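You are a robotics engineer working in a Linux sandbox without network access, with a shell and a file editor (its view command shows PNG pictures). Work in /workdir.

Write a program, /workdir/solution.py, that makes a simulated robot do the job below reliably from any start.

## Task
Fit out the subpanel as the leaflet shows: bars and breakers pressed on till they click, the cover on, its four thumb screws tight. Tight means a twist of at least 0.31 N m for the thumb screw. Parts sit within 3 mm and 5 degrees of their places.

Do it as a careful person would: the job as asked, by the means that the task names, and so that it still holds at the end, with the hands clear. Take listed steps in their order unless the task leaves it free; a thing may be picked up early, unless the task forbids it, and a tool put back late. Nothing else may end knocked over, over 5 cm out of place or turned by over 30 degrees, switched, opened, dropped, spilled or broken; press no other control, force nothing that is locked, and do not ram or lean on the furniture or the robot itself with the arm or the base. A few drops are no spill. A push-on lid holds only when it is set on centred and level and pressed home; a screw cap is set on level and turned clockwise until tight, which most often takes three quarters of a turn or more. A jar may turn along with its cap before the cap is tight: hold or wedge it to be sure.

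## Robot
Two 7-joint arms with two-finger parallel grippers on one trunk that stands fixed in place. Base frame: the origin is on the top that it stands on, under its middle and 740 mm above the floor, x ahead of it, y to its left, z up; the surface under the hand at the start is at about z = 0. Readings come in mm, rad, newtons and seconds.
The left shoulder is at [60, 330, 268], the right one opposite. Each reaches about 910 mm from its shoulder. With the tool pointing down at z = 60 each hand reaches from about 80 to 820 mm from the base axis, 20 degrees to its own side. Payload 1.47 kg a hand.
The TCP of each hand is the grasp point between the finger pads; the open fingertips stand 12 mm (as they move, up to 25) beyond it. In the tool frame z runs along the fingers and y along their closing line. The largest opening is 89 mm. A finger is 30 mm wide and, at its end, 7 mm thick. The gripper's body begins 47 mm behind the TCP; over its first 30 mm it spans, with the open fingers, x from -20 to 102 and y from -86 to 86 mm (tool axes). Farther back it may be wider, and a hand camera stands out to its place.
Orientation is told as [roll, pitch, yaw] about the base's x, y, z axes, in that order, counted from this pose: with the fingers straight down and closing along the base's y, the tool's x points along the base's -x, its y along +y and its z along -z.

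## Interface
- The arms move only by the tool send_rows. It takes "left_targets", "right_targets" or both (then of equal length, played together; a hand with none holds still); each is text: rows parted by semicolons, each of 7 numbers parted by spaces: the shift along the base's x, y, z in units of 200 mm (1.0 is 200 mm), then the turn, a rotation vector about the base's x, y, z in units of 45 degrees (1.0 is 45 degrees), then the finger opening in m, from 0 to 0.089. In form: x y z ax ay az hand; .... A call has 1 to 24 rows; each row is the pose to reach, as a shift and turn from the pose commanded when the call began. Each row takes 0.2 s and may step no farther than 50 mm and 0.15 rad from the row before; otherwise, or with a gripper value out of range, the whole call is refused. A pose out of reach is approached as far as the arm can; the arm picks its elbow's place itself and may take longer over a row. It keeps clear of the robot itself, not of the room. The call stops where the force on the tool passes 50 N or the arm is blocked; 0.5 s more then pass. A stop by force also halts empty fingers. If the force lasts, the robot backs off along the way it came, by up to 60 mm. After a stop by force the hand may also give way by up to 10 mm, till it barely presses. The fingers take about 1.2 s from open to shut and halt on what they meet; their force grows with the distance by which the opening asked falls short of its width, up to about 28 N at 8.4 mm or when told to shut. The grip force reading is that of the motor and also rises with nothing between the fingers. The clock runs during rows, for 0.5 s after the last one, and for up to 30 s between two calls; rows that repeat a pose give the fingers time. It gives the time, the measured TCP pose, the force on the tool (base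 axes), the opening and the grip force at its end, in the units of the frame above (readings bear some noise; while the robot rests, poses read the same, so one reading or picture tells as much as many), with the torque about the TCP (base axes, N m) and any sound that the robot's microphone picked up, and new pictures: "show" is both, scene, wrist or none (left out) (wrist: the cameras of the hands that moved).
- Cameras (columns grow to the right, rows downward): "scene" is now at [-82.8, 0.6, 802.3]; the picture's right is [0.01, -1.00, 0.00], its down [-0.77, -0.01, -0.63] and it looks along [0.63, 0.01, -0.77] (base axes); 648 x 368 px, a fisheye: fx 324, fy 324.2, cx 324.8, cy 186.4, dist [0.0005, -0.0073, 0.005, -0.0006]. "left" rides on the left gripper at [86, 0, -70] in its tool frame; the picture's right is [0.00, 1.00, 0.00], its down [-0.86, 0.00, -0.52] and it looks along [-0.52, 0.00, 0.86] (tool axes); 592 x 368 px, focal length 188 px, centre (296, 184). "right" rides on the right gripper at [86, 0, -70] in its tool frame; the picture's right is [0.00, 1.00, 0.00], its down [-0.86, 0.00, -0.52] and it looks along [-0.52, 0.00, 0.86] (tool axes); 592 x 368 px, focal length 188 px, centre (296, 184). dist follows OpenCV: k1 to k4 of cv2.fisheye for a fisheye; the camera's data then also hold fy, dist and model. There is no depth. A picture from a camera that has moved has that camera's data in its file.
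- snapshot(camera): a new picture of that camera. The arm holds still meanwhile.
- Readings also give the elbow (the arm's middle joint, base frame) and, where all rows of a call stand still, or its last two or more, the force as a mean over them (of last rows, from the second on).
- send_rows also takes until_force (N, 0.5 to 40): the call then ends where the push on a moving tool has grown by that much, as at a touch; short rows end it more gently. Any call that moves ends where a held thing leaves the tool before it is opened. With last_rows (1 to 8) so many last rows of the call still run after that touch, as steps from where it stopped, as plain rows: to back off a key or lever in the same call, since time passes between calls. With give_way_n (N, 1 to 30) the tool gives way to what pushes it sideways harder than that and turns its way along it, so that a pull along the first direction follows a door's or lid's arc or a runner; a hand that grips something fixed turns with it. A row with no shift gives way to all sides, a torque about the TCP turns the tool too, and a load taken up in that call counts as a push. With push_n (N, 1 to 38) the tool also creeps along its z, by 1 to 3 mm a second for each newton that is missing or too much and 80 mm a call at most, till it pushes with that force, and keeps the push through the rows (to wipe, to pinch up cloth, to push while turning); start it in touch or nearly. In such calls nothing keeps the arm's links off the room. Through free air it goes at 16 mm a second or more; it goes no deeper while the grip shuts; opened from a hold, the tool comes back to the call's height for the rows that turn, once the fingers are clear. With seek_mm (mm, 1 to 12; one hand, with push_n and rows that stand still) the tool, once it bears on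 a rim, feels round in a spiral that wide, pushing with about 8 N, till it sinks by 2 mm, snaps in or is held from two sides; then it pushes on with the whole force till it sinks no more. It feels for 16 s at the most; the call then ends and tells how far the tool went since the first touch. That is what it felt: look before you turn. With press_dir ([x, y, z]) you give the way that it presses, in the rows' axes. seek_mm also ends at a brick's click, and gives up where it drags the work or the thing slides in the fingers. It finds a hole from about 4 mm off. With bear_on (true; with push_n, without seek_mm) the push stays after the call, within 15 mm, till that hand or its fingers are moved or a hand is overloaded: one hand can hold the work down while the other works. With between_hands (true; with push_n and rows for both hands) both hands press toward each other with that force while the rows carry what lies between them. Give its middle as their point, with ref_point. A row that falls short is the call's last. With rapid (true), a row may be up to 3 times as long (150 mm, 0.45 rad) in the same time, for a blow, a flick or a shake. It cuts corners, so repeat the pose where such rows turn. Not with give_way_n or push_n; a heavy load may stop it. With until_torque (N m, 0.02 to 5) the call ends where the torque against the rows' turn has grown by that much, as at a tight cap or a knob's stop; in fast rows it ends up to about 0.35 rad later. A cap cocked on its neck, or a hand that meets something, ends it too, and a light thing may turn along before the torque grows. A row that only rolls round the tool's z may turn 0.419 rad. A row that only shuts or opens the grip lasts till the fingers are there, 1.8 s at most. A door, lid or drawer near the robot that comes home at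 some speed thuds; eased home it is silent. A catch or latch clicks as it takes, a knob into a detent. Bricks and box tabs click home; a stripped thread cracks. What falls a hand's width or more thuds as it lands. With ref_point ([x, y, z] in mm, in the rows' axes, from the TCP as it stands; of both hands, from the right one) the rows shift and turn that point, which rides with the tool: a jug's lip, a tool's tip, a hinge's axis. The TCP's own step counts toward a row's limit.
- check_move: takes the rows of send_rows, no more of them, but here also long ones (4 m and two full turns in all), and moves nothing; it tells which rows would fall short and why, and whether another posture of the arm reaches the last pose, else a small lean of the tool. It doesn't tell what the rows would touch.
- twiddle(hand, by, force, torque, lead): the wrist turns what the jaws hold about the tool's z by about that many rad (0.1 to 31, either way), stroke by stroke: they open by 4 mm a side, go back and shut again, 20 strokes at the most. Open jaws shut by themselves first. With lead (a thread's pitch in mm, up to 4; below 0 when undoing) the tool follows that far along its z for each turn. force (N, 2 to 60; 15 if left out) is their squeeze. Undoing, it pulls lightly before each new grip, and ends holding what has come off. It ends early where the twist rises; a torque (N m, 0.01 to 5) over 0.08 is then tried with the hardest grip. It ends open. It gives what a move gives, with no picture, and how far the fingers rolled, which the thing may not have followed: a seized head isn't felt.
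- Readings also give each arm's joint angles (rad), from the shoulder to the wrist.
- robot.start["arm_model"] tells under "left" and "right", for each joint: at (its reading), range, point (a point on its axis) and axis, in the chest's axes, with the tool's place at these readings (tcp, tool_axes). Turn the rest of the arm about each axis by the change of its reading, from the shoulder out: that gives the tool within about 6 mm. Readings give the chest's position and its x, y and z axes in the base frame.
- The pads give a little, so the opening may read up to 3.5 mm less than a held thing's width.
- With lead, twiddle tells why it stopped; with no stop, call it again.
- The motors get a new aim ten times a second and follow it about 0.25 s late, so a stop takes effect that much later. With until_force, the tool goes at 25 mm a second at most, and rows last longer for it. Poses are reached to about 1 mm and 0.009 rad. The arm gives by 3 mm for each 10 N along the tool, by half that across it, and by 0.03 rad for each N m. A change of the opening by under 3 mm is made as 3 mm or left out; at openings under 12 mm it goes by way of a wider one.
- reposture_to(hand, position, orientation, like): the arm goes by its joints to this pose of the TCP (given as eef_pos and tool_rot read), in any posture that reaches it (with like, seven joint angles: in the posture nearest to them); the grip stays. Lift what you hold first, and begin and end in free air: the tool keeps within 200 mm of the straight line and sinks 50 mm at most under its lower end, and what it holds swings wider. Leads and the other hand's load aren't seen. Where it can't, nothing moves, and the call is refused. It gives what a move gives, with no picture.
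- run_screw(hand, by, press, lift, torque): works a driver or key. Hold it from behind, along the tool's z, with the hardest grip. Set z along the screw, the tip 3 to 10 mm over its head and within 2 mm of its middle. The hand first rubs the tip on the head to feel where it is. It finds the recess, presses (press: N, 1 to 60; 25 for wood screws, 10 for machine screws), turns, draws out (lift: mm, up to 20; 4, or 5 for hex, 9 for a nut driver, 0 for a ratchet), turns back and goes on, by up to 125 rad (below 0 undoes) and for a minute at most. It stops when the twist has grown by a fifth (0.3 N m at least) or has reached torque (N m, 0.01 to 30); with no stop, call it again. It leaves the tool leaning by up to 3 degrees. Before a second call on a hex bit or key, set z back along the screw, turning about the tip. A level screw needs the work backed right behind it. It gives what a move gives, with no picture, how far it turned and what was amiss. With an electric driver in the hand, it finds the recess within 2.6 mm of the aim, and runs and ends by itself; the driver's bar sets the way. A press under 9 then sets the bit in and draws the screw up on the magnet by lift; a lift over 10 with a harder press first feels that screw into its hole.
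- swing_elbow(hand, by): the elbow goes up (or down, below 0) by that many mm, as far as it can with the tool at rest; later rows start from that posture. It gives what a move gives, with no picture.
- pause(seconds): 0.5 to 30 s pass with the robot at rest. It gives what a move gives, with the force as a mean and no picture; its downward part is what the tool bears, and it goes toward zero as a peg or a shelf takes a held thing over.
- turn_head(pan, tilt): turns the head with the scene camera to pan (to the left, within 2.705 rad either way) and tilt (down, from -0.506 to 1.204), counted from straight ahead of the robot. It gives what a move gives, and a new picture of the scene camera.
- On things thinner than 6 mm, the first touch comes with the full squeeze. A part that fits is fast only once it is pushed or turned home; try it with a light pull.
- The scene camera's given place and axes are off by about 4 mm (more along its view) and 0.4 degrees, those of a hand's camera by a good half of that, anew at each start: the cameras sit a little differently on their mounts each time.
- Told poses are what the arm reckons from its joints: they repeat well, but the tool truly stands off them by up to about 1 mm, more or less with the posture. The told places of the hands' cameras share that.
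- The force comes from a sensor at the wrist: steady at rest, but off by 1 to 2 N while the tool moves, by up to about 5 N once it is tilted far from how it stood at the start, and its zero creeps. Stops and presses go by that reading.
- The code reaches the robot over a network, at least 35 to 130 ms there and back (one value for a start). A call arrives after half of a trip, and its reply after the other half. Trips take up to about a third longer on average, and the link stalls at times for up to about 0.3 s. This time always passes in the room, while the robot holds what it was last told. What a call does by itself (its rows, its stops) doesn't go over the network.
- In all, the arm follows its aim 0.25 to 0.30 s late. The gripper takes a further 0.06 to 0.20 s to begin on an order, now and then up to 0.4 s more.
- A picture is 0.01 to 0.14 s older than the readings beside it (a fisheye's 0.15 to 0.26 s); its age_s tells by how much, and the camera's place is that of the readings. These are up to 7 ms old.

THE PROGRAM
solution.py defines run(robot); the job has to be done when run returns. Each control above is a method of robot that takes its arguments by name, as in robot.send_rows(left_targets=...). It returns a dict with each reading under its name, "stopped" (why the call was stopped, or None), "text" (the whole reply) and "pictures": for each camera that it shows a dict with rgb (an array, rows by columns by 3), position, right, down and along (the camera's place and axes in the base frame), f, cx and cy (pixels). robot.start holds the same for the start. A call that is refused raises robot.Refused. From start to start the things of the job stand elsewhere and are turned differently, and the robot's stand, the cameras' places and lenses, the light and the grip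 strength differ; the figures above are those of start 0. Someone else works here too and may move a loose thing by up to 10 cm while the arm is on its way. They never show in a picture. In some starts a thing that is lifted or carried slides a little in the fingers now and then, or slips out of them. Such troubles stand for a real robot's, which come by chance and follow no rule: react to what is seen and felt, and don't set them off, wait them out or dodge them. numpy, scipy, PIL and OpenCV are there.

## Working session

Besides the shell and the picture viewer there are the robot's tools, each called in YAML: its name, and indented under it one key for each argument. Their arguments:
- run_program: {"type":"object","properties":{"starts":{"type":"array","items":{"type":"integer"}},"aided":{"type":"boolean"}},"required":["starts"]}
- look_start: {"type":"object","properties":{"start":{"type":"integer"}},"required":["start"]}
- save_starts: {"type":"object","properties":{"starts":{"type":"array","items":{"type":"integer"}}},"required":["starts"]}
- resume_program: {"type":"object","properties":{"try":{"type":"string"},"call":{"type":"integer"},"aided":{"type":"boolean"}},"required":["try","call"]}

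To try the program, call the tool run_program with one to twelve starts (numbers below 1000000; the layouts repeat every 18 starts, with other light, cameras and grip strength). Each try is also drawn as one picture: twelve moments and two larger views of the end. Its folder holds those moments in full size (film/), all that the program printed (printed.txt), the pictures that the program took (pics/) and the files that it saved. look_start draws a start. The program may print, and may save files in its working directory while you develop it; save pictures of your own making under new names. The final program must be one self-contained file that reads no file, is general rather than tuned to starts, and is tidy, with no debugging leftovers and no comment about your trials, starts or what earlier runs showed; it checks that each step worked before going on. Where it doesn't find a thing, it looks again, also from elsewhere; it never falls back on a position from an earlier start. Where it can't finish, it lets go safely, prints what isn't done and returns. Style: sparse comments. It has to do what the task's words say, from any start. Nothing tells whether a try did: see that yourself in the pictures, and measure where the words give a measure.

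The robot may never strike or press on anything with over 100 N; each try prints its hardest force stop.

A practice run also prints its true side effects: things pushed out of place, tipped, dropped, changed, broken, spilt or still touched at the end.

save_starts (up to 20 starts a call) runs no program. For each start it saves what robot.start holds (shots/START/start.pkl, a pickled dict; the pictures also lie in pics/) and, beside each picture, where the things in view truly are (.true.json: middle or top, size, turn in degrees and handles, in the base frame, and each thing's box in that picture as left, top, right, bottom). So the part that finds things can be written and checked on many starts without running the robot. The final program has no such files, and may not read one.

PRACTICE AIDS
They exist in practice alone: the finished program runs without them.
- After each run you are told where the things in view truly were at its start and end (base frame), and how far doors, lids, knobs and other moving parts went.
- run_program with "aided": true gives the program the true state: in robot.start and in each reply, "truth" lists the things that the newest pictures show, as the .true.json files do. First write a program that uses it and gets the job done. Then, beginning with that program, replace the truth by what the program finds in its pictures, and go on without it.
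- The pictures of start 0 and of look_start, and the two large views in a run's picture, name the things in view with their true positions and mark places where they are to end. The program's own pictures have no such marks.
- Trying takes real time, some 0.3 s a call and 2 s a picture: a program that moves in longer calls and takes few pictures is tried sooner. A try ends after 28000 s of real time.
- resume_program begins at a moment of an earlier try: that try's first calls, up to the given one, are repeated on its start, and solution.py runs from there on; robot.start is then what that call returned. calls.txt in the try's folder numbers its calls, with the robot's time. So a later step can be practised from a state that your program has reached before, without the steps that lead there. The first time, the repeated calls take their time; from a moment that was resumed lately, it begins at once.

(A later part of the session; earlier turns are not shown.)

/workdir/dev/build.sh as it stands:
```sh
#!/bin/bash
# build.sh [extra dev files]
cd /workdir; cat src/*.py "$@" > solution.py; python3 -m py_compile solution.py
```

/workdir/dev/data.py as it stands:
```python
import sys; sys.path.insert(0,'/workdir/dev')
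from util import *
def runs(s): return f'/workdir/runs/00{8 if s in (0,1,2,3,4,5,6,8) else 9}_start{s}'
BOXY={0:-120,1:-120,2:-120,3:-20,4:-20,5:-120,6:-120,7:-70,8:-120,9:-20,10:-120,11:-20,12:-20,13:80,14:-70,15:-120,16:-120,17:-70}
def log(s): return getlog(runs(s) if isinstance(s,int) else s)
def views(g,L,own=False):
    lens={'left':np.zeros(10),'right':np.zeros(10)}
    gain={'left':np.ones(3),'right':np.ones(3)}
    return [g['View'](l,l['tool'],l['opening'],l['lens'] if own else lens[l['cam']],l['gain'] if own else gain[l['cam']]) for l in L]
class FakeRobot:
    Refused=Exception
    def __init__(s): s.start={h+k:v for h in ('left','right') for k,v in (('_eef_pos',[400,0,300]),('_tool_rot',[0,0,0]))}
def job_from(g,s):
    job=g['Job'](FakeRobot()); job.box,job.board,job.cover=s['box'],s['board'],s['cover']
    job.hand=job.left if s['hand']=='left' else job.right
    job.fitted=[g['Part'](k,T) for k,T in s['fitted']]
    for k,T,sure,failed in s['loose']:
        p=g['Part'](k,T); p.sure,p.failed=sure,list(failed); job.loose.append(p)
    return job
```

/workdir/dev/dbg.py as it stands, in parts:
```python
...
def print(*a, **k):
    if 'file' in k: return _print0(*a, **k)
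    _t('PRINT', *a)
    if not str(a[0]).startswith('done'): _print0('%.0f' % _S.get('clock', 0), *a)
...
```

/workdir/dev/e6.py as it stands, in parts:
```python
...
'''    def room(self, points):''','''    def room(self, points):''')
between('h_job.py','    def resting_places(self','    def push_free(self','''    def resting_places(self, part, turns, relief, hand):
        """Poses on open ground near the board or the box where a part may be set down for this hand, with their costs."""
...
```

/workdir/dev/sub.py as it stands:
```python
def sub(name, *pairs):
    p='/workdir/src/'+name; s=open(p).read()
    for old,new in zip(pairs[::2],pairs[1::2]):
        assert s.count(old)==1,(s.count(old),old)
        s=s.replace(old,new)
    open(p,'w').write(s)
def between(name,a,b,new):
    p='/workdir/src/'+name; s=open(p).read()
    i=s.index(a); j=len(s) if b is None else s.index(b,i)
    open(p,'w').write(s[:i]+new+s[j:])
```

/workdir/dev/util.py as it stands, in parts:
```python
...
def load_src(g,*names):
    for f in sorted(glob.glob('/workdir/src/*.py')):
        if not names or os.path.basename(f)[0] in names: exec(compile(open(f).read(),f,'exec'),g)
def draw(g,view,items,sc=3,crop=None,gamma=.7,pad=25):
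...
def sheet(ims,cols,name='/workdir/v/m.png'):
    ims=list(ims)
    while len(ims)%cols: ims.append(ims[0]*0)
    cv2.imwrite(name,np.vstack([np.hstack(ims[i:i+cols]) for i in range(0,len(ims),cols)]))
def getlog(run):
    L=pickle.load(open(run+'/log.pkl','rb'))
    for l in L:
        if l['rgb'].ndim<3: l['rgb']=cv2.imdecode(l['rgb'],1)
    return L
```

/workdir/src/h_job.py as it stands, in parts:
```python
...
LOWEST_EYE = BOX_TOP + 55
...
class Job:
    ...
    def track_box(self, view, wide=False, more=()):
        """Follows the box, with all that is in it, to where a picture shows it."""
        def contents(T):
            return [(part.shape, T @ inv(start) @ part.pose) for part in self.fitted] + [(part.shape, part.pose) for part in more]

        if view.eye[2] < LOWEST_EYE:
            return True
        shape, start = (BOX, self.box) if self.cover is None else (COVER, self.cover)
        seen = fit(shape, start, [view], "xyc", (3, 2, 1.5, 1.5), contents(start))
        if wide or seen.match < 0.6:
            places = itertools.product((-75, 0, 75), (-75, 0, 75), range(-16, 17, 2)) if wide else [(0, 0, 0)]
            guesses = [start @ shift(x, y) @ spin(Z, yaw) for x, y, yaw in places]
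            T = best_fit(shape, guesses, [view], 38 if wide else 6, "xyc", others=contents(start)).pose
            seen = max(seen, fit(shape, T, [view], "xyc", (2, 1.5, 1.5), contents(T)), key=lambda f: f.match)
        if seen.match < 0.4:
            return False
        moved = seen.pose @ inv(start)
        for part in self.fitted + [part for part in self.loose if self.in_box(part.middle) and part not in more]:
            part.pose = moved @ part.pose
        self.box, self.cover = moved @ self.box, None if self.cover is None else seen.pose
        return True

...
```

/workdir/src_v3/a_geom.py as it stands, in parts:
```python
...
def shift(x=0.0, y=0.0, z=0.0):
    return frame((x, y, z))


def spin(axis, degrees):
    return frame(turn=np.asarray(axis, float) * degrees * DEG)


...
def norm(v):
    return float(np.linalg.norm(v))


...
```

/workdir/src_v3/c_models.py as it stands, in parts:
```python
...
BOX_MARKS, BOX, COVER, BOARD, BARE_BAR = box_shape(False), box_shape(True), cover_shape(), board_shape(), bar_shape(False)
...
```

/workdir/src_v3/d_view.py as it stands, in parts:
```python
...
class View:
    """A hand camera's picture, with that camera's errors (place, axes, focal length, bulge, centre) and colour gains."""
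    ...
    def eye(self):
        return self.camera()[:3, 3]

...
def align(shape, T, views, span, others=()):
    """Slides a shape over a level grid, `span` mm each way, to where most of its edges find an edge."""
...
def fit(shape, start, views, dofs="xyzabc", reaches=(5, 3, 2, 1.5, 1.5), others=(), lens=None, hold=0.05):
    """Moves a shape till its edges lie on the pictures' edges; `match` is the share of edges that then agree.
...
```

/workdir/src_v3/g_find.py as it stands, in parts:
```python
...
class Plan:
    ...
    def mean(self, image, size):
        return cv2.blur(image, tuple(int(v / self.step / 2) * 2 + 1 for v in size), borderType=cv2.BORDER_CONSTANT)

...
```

```bash
cd /workdir && cat dev/y8.py; cat dev/q8.py | head -40; cat dev/util.py | head -60; grep -n "COVER\b\|COVER =" src/c_models.py
```

```text
import re,glob,numpy as np,cv2,pickle
R=[]
for f in sorted(glob.glob('/workdir/runs/0[23]*/trace.txt')):
    st=int(f.split('start')[1].split('/')[0]); run=int(f.split('/')[-2][:3])
    if run<24: continue
    for l in open(f):
        m=re.search(r' \. ([lr]) .*J \[(.*)\]',l)
        if not m: continue
        j=list(map(int,m.group(2).split())); k=re.search(r'leant on something, up to (\d+)',l)
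        R.append((run,st%18,m.group(1)=='l',*j[:4],int(k.group(1)) if k else 0))
R=np.array(R); pickle.dump(R,open('/workdir/v/lean.pkl','wb')); print(len(R))
for r in R[R[:,7]>0]: print(r[:2],'lr'[1-r[2]],r[3:7],r[7],'N')
for side in (1,0):
    print('left' if side else 'right','- per layout: lowest J1 seen at J3<-15 (count under -8)')
    print({int(L):(int(R[(R[:,1]==L)&(R[:,2]==side)&(R[:,5]<-15)&(R[:,4]>5),3].min()),int(((R[:,1]==L)&(R[:,2]==side)&(R[:,5]<-15)&(R[:,4]>5)&(R[:,3]<-8)).sum())) for L in range(18)})
import sys,time; sys.path.insert(0,'/workdir/dev')
from data import *
from multiprocessing import Pool
g=globals()
for f in sorted(glob.glob('/workdir/src/*.py')): exec(compile(open(f).read().replace('0.38 if expected or kind == "screw"','0.2 if expected or kind == "screw"'),f,'exec'),g)
L=getlog('runs/035_start170'); S=[s for s in pickle.load(open('runs/035_start170/states.pkl','rb')) if s['what']=='inspect' and s['call']>=685]
V=lambda i:View(L[i],L[i]['tool'],L[i]['opening'],L[i]['lens'],L[i]['gain'])
def one(s):
    job=job_from(g,s); known=job.known(); views=[V(i) for i in range(s['look'],s['look']+4)]
    r=find_parts('screw',1,views,known,Relief(known).levels,s['point'],None,job.in_box(s['point'],40))
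    return [(round(float(f.match),2),tuple(SHAPES['screw'].middle(f.pose).round().astype(int).tolist())) for f in r]
with Pool(2) as p: R=sum(p.map(one,S[:44]),[])
print(len(R),sorted(R,reverse=True)[:24])
import pickle,sys,glob,os
import numpy as np,cv2
np.set_printoptions(precision=2,suppress=True,linewidth=170)
def load_src(g,*names):
    for f in sorted(glob.glob('/workdir/src/*.py')):
        if not names or os.path.basename(f)[0] in names: exec(compile(open(f).read(),f,'exec'),g)
def draw(g,view,items,sc=3,crop=None,gamma=.7,pad=25):
    im=cv2.resize(view.rgb[...,::-1],None,fx=sc,fy=sc,interpolation=cv2.INTER_CUBIC);im=(255*(im/255.)**gamma).astype(np.uint8)
    allp=[]
    for k,(sh,T) in enumerate(items):
        idx=sh.seen(g['apply'](g['inv'](T),view.eye));P=g['apply'](T,sh.rows[idx,:3]);uv=view.project(P);ok=view.shows(P)
        for p,o in zip(uv,ok):
            if o: cv2.circle(im,tuple(int(v) for v in ((p+.5)*sc-.5)*8),int(7 if sc<4 else 11),[(0,255,255),(255,0,255),(255,255,0),(0,255,0)][k%4],-1,cv2.LINE_AA,3)
        allp.append(uv)
    if crop:
        c=view.project(items[0][1][:3,3]) if len(crop)==2 else crop[2:]
        w,h=crop[:2];x=int(np.clip(c[0]-w/2,0,592-w));y=int(np.clip(c[1]-h/2,0,368-h))
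        im=im[int(y*sc):int(y*sc)+int(h*sc),int(x*sc):int(x*sc)+int(w*sc)]
    return im
def sheet(ims,cols,name='/workdir/v/m.png'):
    ims=list(ims)
    while len(ims)%cols: ims.append(ims[0]*0)
    cv2.imwrite(name,np.vstack([np.hstack(ims[i:i+cols]) for i in range(0,len(ims),cols)]))
def getlog(run):
    L=pickle.load(open(run+'/log.pkl','rb'))
    for l in L:
        if l['rgb'].ndim<3: l['rgb']=cv2.imdecode(l['rgb'],1)
    return L
135:BOX_MARKS, BOX, COVER, BOARD, BARE_BAR = box_shape(False), box_shape(True), cover_shape(), board_shape(), bar_shape(False)
```

```bash
cd /workdir && cat > dev/q9.py <<'EOF'
import sys,time; sys.path.insert(0,'/workdir/dev')
from data import *
g=globals(); load_src(g)
L=getlog('runs/038_start170'); S=pickle.load(open('runs/038_start170/states.pkl','rb'))
print([(s['what'],s.get('call'),s.get('look')) for s in S][-14:])
print([(i,l.get('call')) for i,l in enumerate(L) if 176<=l.get('call',0)<=200])
print(L[0].keys())
EOF
python3 dev/q9.py; sed -n 95,133p src/c_models.py
```

```text
[('inspect', 119, 58), ('inspect', 131, 64), ('inspect', 143, 70), ('inspect', 151, 74), ('inspect', 161, 79), ('inspect', 169, 83), ('inspect', 174, 84), ('inspect', 176, 84), ('inspect', 196, 90), ('plan', 208, None), ('inspect', 228, 98), ('inspect', 244, 106), ('plan', 252, None), ('in_hand', None, 111)]
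[(84, 178), (85, 188), (86, 190), (87, 192), (88, 194), (89, 196), (90, 198), (91, 200)]
dict_keys(['position', 'right', 'down', 'along', 'f', 'cx', 'cy', 'age_s', 'rgb', 'tool', 'opening', 'cam', 'lens', 'gain', 'tag', 'truth', 'clock', 'call', 'joints'])
    s.rod(0, 0, 11.0, 26.8, 28.2, sides=24, edges="top")
    s.rod(0, 0, 5.8, 11, 15.7, edges="side foot")
    s.rod(0, 0, 2.5, 0, 11, sides=10, edges="side foot")
    return s


def cover_shape():
    s = Shape(6)
    for low, high in (((-100, -165), (-23, 165)), ((23, -165), (100, 165)), ((-23, -165), (23, -128)), ((-23, 128), (23, 165))):
        s.block((*low, 0), (*high, COVER_THICK), edges="")
    for x, y in ((100, 165), (23, 128)):
        ring = [(x, y, COVER_THICK), (-x, y, COVER_THICK), (-x, -y, COVER_THICK), (x, -y, COVER_THICK)]
        for i in range(4):
            s.line(ring[i - 1], ring[i], weight=3 if x == 23 and i % 2 else 1)
    first = len(s.rows)
    for x, y in SCREW_HOLES:
        s.hole(x, y, COVER_THICK, 3.1)
    s.rows[first:, 12:15] = 0
    for a in (1, -1):
        s.rod(0, 0, 4, -HANDLE[1], HANDLE[1], place=shift(a * HANDLE[0], 0, HANDLE[2]) @ spin(X, 90), edges="", sides=8)
        for b in (1, -1):
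            s.rod(a * HANDLE[0], b * HANDLE[1], 4, COVER_THICK, HANDLE[2], edges="", sides=8)
    return s


def board_shape():
    s = Shape(8)
    s.block((*-BOARD_HALF, 0), (*BOARD_HALF, BOARD_TOP - 0.3), edges="top")
    for x, y in BOARD_HOLES:
        s.hole(x, y, BOARD_TOP - 0.3, 2.8, 8)
    return s


def hole_shape():
    s = Shape(1.5)
    s.hole(0, 0, BOX_TOP + COVER_THICK - SCREW_REST, 2.9)
    return s
```

```bash
cd /workdir && cat > dev/q9.py <<'EOF'
import sys,time; sys.path.insert(0,'/workdir/dev')
from data import *
g=globals(); load_src(g)
L=getlog('runs/038_start170'); S=pickle.load(open('runs/038_start170/states.pkl','rb'))
V=lambda i:View(L[i],L[i]['tool'],L[i]['opening'],L[i]['lens'],L[i]['gain'])
s=[s for s in S if s.get('call')==176][0]
job=job_from(g,s); view=V(85); start=job.cover
contents=lambda T:[(p.shape,T@inv(start)@p.pose) for p in job.fitted]
for dy in (0,-10,-20,-26,-31,-36,-40):
    T=shift(1.5,dy)@start
    for oth,name in ((contents(start),'old'),(contents(T),'moved'),((),'none')):
        a=align(COVER,T,[view],2,oth); f=fit(COVER,a.pose,[view],'xyc',(3,2,1.5,1.5),oth)
        print(dy,name,'align %.2f %.0f'%(a.match,a.evidence),'fit %.2f %.0f'%(f.match,f.evidence),(f.pose-start)[:3,3],end=' | ')
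    print()
sheet([draw(g,view,[(COVER,start),(COVER,shift(1.5,-31)@start)],2)],1)
EOF
python3 dev/q9.py
```

```text
0 old align 0.47 71 fit 0.66 58 [ 2.23 -0.41  0.  ] | 0 moved align 0.48 72 fit 0.66 58 [ 2.23 -0.41  0.  ] | 0 none align 0.31 59 fit 0.45 17 [ 2.28 -0.43  0.  ] | 
-10 old align 0.38 61 fit 0.55 39 [ 2.17 -8.91  0.  ] | -10 moved align 0.46 67 fit 0.62 48 [ 2.18 -9.62  0.  ] | -10 none align 0.30 53 fit 0.43 12 [ 2.19 -8.46  0.  ] | 
-20 old align 0.35 56 fit 0.50 28 [  2.15 -19.03   0.  ] | -20 moved align 0.43 61 fit 0.56 37 [  2.17 -17.39   0.  ] | -20 none align 0.29 50 fit 0.43 12 [  2.16 -22.03   0.  ] | 
-26 old align 0.30 43 fit 0.62 64 [  2.06 -31.5    0.  ] | -26 moved align 0.40 55 fit 0.70 75 [  2.06 -31.5    0.  ] | -26 none align 0.29 49 fit 0.55 53 [  2.08 -31.43   0.  ] | 
-31 old align 0.44 87 fit 0.62 64 [  2.06 -31.52   0.  ] | -31 moved align 0.61 99 fit 0.78 85 [  2.06 -31.49   0.  ] | -31 none align 0.40 89 fit 0.55 54 [  2.08 -31.48   0.  ] | 
-36 old align 0.37 63 fit 0.58 53 [  2.05 -33.17   0.  ] | -36 moved align 0.45 66 fit 0.68 70 [  2.04 -32.92   0.  ] | -36 none align 0.31 58 fit 0.51 41 [  2.08 -33.53   0.  ] | 
-40 old align 0.38 65 fit 0.54 41 [  2.05 -38.16   0.  ] | -40 moved align 0.43 60 fit 0.57 38 [  2.03 -41.61   0.  ] | -40 none align 0.31 59 fit 0.46 20 [  2.05 -38.71   0.  ] | 
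```

View /workdir/v/m.png

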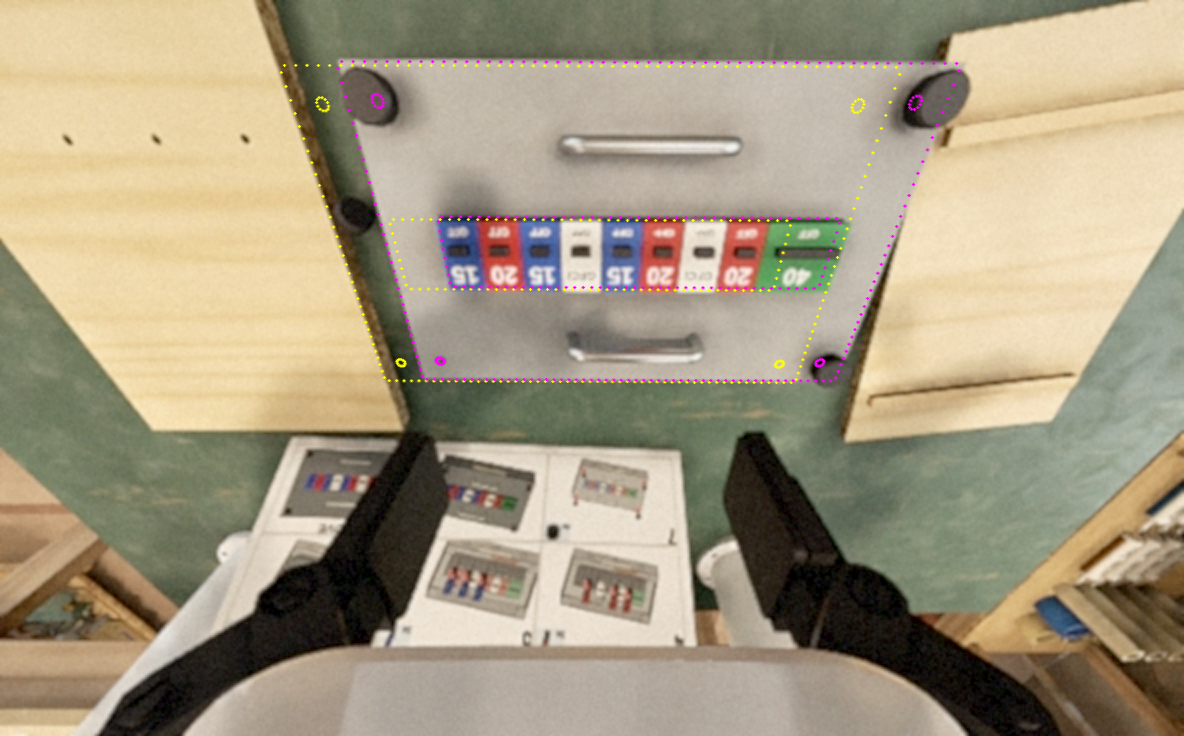

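```bash
cd /workdir && cp src/h_job.py /tmp/h_old.py && python3 - <<'EOF'
import sys; sys.path.insert(0,'dev')
from sub import *
sub('h_job.py','''        if view.eye[2] < LOWEST_EYE:
            return True
        shape, start = (BOX, self.box) if self.cover is None else (COVER, self.cover)
        seen = fit(shape, start, [view], "xyc", (3, 2, 1.5, 1.5), contents(start))
''','''        def seen_at(T):
            return fit(shape, T, [view], "xyc", (3, 2, 1.5, 1.5), contents(T))

        if view.eye[2] < LOWEST_EYE:
            return True
        shape, start = (BOX, self.box) if self.cover is None else (COVER, self.cover)
        seen = seen_at(start)
''','''            seen = max(seen, fit(shape, T, [view], "xyc", (2, 1.5, 1.5), contents(T)), key=lambda f: f.match)
''','''            # The long edges fit anywhere along their length.
            slid = max((seen_at(T @ shift(y=y)) for y in (range(-96, 97, 6) if wide else [0])), key=lambda f: f.evidence)
            seen = max(seen, seen_at(slid.pose), key=lambda f: f.match)
''')
EOF
cat > dev/q10.py <<'EOF'
import sys,time; sys.path.insert(0,'/workdir/dev')
from data import *
from multiprocessing import Pool
g=globals()
old=len(sys.argv)>1
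for f in sorted(glob.glob('/workdir/src/*.py')):
    if old and f.endswith('h_job.py'): f='/tmp/h_old.py'
    exec(compile(open(f).read(),f,'exec'),g)
def one(run):
    L=getlog(run); S=[s for s in pickle.load(open(run+'/states.pkl','rb')) if 'box' in s]
    V=lambda i:View(L[i],L[i]['tool'],L[i]['opening'],L[i]['lens'],L[i]['gain'])
    rng=np.random.default_rng(1); out=[]
    idx=[i for i,l in enumerate(L) if abs(l['tool'][2,3]-240)<2 and S and l['call']>S[0]['call']]
    for i in idx[:3]:
        s=[s for s in S if s['call']<=L[i]['call']][-1]; view=V(i)
        job=job_from(g,s); job.track_box(view,True); true=job.box.copy()
        for d in ((0,0,0),(0,31,0),(0,-25.4,0),(*rng.uniform(-60,60,2),rng.uniform(-10,10))):
            job=job_from(g,s); M=true@shift(d[0],d[1])@spin(Z,d[2])@inv(job.box)
            job.box=M@job.box; job.cover=None if job.cover is None else M@job.cover
            for p in job.fitted: p.pose=M@p.pose
            t=time.process_time(); ok=job.track_box(view,True)
            out.append((job.cover is not None,ok,round(float(norm((job.box-true)[:3,3])),1),round(time.process_time()-t,1), round(float(norm((s['box']-true)[:3,3])),1)))
    return run[-12:],out
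with Pool(2) as p:
    R=p.map(one,sorted(glob.glob('runs/035_start*'))+['runs/038_start170'])
n=0
for run,out in R:
    n+=len(out); bad=[o for o in out if not o[1] or o[2]>1.5]
    print(run,len(out),bad,max([o[4] for o in out],default=0))
print(n,np.mean([o[3] for _,out in R for o in out]))
EOF
python3 dev/q10.py old; python3 dev/q10.py
```

```text
035_start161 12 [] 0.3
035_start162 12 [] 0.0
035_start164 12 [] 0.1
035_start169 12 [] 0.2
035_start170 12 [] 0.0
035_start172 12 [] 0.9
035_start173 12 [(True, True, 3.3, 0.5, 0.0)] 0.1
035_start174 12 [] 0.3
035_start175 12 [] 1.6
035_start176 12 [(True, True, 4.0, 0.5, 0.0)] 0.0
035_start177 12 [] 1.1
035_start178 12 [] 0.0
038_start170 12 [] 31.6
156 0.6064102564102564
035_start161 12 [] 0.3
035_start162 12 [] 0.0
035_start164 12 [] 0.2
035_start169 12 [] 0.2
035_start170 12 [] 0.0
035_start172 12 [] 0.8
035_start173 12 [] 0.1
035_start174 12 [] 0.3
035_start175 12 [] 1.6
035_start176 12 [] 0.0
035_start177 12 [] 1.1
035_start178 12 [] 0.0
038_start170 12 [] 31.6
156 0.9923076923076923
```

```bash
cd /workdir && cat > dev/q9.py <<'EOF'
import sys,time; sys.path.insert(0,'/workdir/dev')
from data import *
g=globals(); load_src(g)
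L=getlog('runs/038_start170'); S=pickle.load(open('runs/038_start170/states.pkl','rb'))
V=lambda i:View(L[i],L[i]['tool'],L[i]['opening'],L[i]['lens'],L[i]['gain'])
s=[s for s in S if s.get('call')==176][0]
job=job_from(g,s); b=job.box.copy(); print(job.track_box(V(85),True),(job.box-b)[:3,3])
EOF
python3 dev/q9.py; cp -r src src_v4; dev/build.sh; wc solution.py; grep -n "truth\|pickle\|open(" solution.py
```

```text
True [  2.05 -31.49   0.  ]
  2152  13808 108319 solution.py
```

```bash
cd /workdir && cat src/e_hand.py
```

```text
# ---------------------------------------------------------------- hands

UPPER_ARM, FOREARM, WRIST = np.array([(52.5, 0, 293), (-77.5, 0, 342.5), (-76, 0, 246.8)])
CLEAR = 104.0  # everything on the table stays under this height
STILL = (0, 0, 0)


class Trouble(Exception):
    """A step did not go as planned."""


class Slipped(Trouble):
    """A held thing has left the fingers."""


@cache
def finger_points(width, opening):
    """The room that the fingers sweep between two openings, in the tool's frame."""
    tip = tip_reach(width)
    one = np.vstack([surface((-15, width / 2, tip - 9), (15, opening / 2 + 7.3, tip), 3.8),
                     surface((-15, width / 2, tip - 40), (15, opening / 2 + 13, tip - 9), 5)])
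    return np.vstack([one, one * [1, -1, 1]])


@cache
def body_points(opening):
    tip, link, knuckle = tip_reach(opening), opening / 2 + 26, 54 + 0.38 * opening
    blocks = [((-12, -link, tip - 53), (12, link, tip - 42), 10), ((-10, -knuckle, -75), (10, knuckle, tip - 56), 12),
              ((-23, -53, -90), (23, 53, -46), 12), ((-33, -54, -190), (33, 54, -90), 22),
              ((60, -17, -100), (103, 17, -64), 12), ((-56, -20, -119), (-33, 20, -82), 14),
              ((-50, -50, -300), (50, 50, -190), 34)]
    return np.vstack([surface(*block) for block in blocks])


class Hand:
    def __init__(self, robot, name, shared):
        self.robot, self.name, self.shared = robot, name, shared
        self.side = 1 if name == "left" else -1
        self.shoulder = np.array([60.0, 330.0 * self.side, 268.0])
        self.mirror = np.resize([-self.side, 1], 7)
        self.lens, self.gain = np.zeros(len(LENS_DOUBT)), np.ones(3)
        self.asked = 89.0
        self.load, self.width = np.zeros((0, 3)), 0.0

    def call(self, control, **arguments):
        try:
            reply = getattr(self.robot, control)(**arguments)
        except self.robot.Refused as why:
            raise Trouble(f"{control} was refused: {why}")
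        self.shared.update(reply)
        heard = "".join(line for line in reply["text"].splitlines() if line.startswith("heard"))
        self.shared["latched"] += heard.count("snap") + heard.count("click") - heard.count("pop")
        return reply

    @property
    def pose(self):
        turn = Rotation.from_euler("xyz", self.shared[self.name + "_tool_rot"]).as_rotvec()
        return frame(self.shared[self.name + "_eef_pos"], turn) @ spin(Y, 180)

    @property
    def at(self):
        return self.pose[:3, 3]

    @property
    def opening(self):
        return self.shared[self.name + "_opening"]

    @property
    def force(self):
        return np.array(self.shared[self.name + "_ft_force"], float)

    @property
    def joints(self):
        return np.array(self.shared[self.name + "_joint angles"]) / DEG * self.mirror

    def posture(self, poses):
        """For tool poses, with the elbow up: the wrist's place and the joint angles in degrees."""
        x, z = poses[..., :3, 0], poses[..., :3, 2]
        wrist = foot = poses[..., :3, 3] - WRIST[2] * z
        kink = np.arctan2(UPPER_ARM[0], UPPER_ARM[2]) - np.arctan2(FOREARM[0], FOREARM[2])
        for _ in range(7):
            way = wrist - self.shoulder
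            elbow = np.pi + kink - corner(norm(UPPER_ARM), norm(FOREARM), np.linalg.norm(way, axis=-1))
            ahead = UPPER_ARM[0] + FOREARM[0] * np.cos(elbow) + FOREARM[2] * np.sin(elbow)
            along = UPPER_ARM[2] - FOREARM[0] * np.sin(elbow) + FOREARM[2] * np.cos(elbow)
            reach, bearing = np.hypot(way[..., 0], way[..., 1]), np.arctan2(way[..., 1], way[..., 0])
            # The upper arm is rolled to keep the shoulder turned inward, with its housing off the leaflet's stand.
            swivel = self.side * np.arcsin((np.sin(self.side * bearing + 8 * DEG) * reach / ahead).clip(0.37, 0.8))
            aside = np.arcsin((ahead * np.sin(swivel) / reach).clip(-1, 1))
            pan = bearing - aside
            shoulder = np.arctan2(reach * np.cos(aside), way[..., 2]) - np.arctan2(ahead * np.cos(swivel), along)
            out = blend(X, Y, pan)
            upper = blend(Z, out, shoulder)
            front = blend(blend(out, -Z, shoulder), np.cross(Z, out), swivel)
            forearm = blend(upper, front, elbow)
            offset = unit(forearm - z * dot(forearm, z)[..., None])
            wrist = foot + WRIST[0] * offset
        roll, bend = turn_about(forearm, np.cross(upper, front), np.cross(forearm, z)), np.arccos(dot(forearm, z).clip(-1, 1))
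        return wrist, np.stack([pan, shoulder, swivel, elbow, roll, bend, turn_about(z, offset, x)], -1) / DEG

    def tool_at(self, joints):
        T = frame(self.shoulder)
        for axis, degrees, link in zip((Z, Y) * 4, joints, (0, 0, UPPER_ARM, FOREARM, 0, WRIST, 0)):
            T = T @ spin(axis, degrees) @ frame(link)
        return T @ spin(Z, 180)

    def strain(self, poses):
        """Above 1 where a joint would be near its limit, or the upper arm or the wrist near the leaflet's stand."""
        wrist, joints = self.posture(poses)
        pan, shoulder, _, elbow, roll, bend, twist = np.moveaxis(joints, -1, 0)
        stoop = 1 + (shoulder - np.interp(-self.side * pan, [5, 20, 35, 55], [44, 49, 50, 56])) / 150
        low = (stand_height(wrist[..., 0] - 110) + 70) / np.maximum(wrist[..., 2], 1)
        return np.max([stoop, 1 + (52 - elbow) / 200, elbow / 155, abs(roll) / 105, abs(bend - 82) / 60, abs(twist) / 148, low], 0)

    def within_reach(self, T):
        inward = unit((self.shoulder - T[:3, 3]) * [1, 1, 0])
        poses = np.array([frame(k * inward) @ T for k in range(0, 200, 10)])
        return poses[self.strain(poses).clip(0.98).argmin()]

    def move(self, control, **arguments):
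        """Tells why a moving call was stopped, if it was."""
        stopped = self.call(control, **arguments)["stopped"]
        if len(self.load) and ("left the tool" in (stopped or "") or self.opening < 0.5 * self.width):
            self.load = self.load[:0]
            raise Slipped("it slipped out of the fingers")
        if "arm was blocked" in (stopped or ""):
            self.call("swing_elbow", hand=self.name, by=80)
            raise Trouble(f"the {self.name} arm met something")
        return stopped

    def rows(self, shifts, opening=None, yaw=0.0, **options):
        """Shifts the tool row by row, and turns it evenly about the upright by `yaw` degrees in all."""
        self.asked = self.asked if opening is None else float(np.clip(opening, 0, 89))
        rows = [(*np.array(way) / 200, 0, 0, yaw / 45 * n / len(shifts), self.asked / 1000) for n, way in enumerate(shifts, 1)]
        text = ";".join(" ".join(f"{v:.6f}" for v in row) for row in rows)
        return self.move("send_rows", **{self.name + "_targets": text}, **options)

    def slide(self, way, step=25.0, opening=None, **options):
        n = int(np.clip(np.ceil(norm(way) / step), 1, 24))
        return self.rows([np.array(way, float) * (i + 1) / n for i in range(n)], opening, **options)

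    def ease_to(self, height, step=2.0, force=4.0):
        """Goes gently down or up till the TCP is at this height; tells whether it met something first."""
        way = height - self.at[2]
        legs = int(np.ceil(abs(way) / (24 * step)))
        return any(self.slide(way / legs * Z, step, until_force=force) for _ in range(legs))

    def draw_out(self):
        """Draws a held thing gently off its place, giving way sideways where it sticks; tells whether it came free."""
        height, rest = self.at[2] + 14, self.force
        for pull in (5, 8, 10, 12):
            if not self.ease_to(height, 1.5, pull):
                return True
            self.slide(0.3 * (self.force - rest) * [1, 1, 0] - Z)
        return False

    def lift(self):
        if not self.draw_out():
            raise Trouble("it sticks where it is")
        self.rise(12)

    def swing(self, T):
        """Goes straight by the joints to a pose, in the planned posture."""
        turn = Rotation.from_matrix((T @ spin(Y, 180))[:3, :3]).as_euler("xyz")
        like = self.posture(T)[1] * self.mirror * DEG
        stopped = self.move("reposture_to", hand=self.name, position=list(T[:3, 3]), orientation=list(turn), like=list(like))
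        if stopped or norm(self.at - T[:3, 3]) > 4:
            raise Trouble(f"the {self.name} hand does not get to {np.round(T[:3, 3])}")

    def too_low(self, T):
        """By how much a pose has to be lifted for the gripper and its load to be above everything."""
        return max(0, CLEAR - apply(T, np.vstack([finger_points(0, 40), body_points(60), self.load]))[:, 2].min())

    def rise(self, step=25.0):
        if self.too_low(self.pose) > 3:
            self.slide(self.too_low(self.pose) * Z, step)

    def dip(self, T):
        """How far the gripper or its load would come under the clear height on a swing to T, and the pose halfway."""
        poses = [self.tool_at(joints) for joints in np.linspace(self.joints, self.posture(T)[1], 11)]
        return max(map(self.too_low, poses)), poses[5]

    def travel(self, T, opening=None):
        """Goes up, over everything and carefully down to a pose."""
        self.rise()
        dip, _ = self.dip(self.pose)
        if dip > 6:
            # The elbow has strayed, and the tool swings out while it comes back.
            self.slide((dip + 5) * Z)
            self.swing(self.pose)
        above = shift(z=self.too_low(T)) @ T
        for _ in range(4):
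            dip, halfway = self.dip(above)
            if dip < 6:
                break
            self.swing(shift(z=dip + 10) @ halfway)
        self.swing(above)
        if opening is not None and abs(opening - self.asked) > 1:
            self.grip(opening)
        if above[2, 3] - T[2, 3] > 3 and self.ease_to(T[2, 3], 5, 6):
            raise Trouble(f"the {self.name} hand met something on its way down")

    def unwind(self):
        """Takes the arm to its waiting place, with the elbow up and the wrist in the middle of its range."""
        if self.at[2] < 320:
            self.slide((0, 0, 330 - self.at[2]), 40)
        self.swing(pointing_down((450, 330 * self.side, 330), 180))

    def park(self):
        T = pointing_down((420, 470 * self.side, 280), 150 * self.side)
        if norm(self.at - T[:3, 3]) > 20:
            self.travel(T)

    def press(self, lowest, most=46.0):
        """Presses down in steps till a click is heard; the arm's sideways creep under load is steered against."""
        out, rest, latched = unit((self.at - self.shoulder) * [1, 1, 0]), self.force, self.shared["latched"]
        for _ in range(16):
            load = self.force - rest
            if self.shared["latched"] > latched or self.force[2] > most - 1.5 or self.at[2] < lowest:
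                break
            depth = min(5.0, 0.6 * (most - self.force[2]))
            if self.slide(-depth * (Z + 0.27 * out * (load[2] > 1)) + 0.2 * load * [1, 1, 0]):
                break

    def seek(self):
        self.rows([STILL] * 2, push_n=5, seek_mm=3, press_dir=[0, 0, -1])

    def grip(self, opening):
        self.rows([STILL], opening)

    def hold(self, shape, grasp):
        self.load, self.width = apply(inv(grasp), shape.points), self.opening

    def release(self, opening):
        self.load = self.load[:0]
        self.grip(opening)

    def look(self):
        picture = self.call("snapshot", camera=self.name)["pictures"][self.name]
        return View(picture, self.pose, self.opening, self.lens, self.gain)
```

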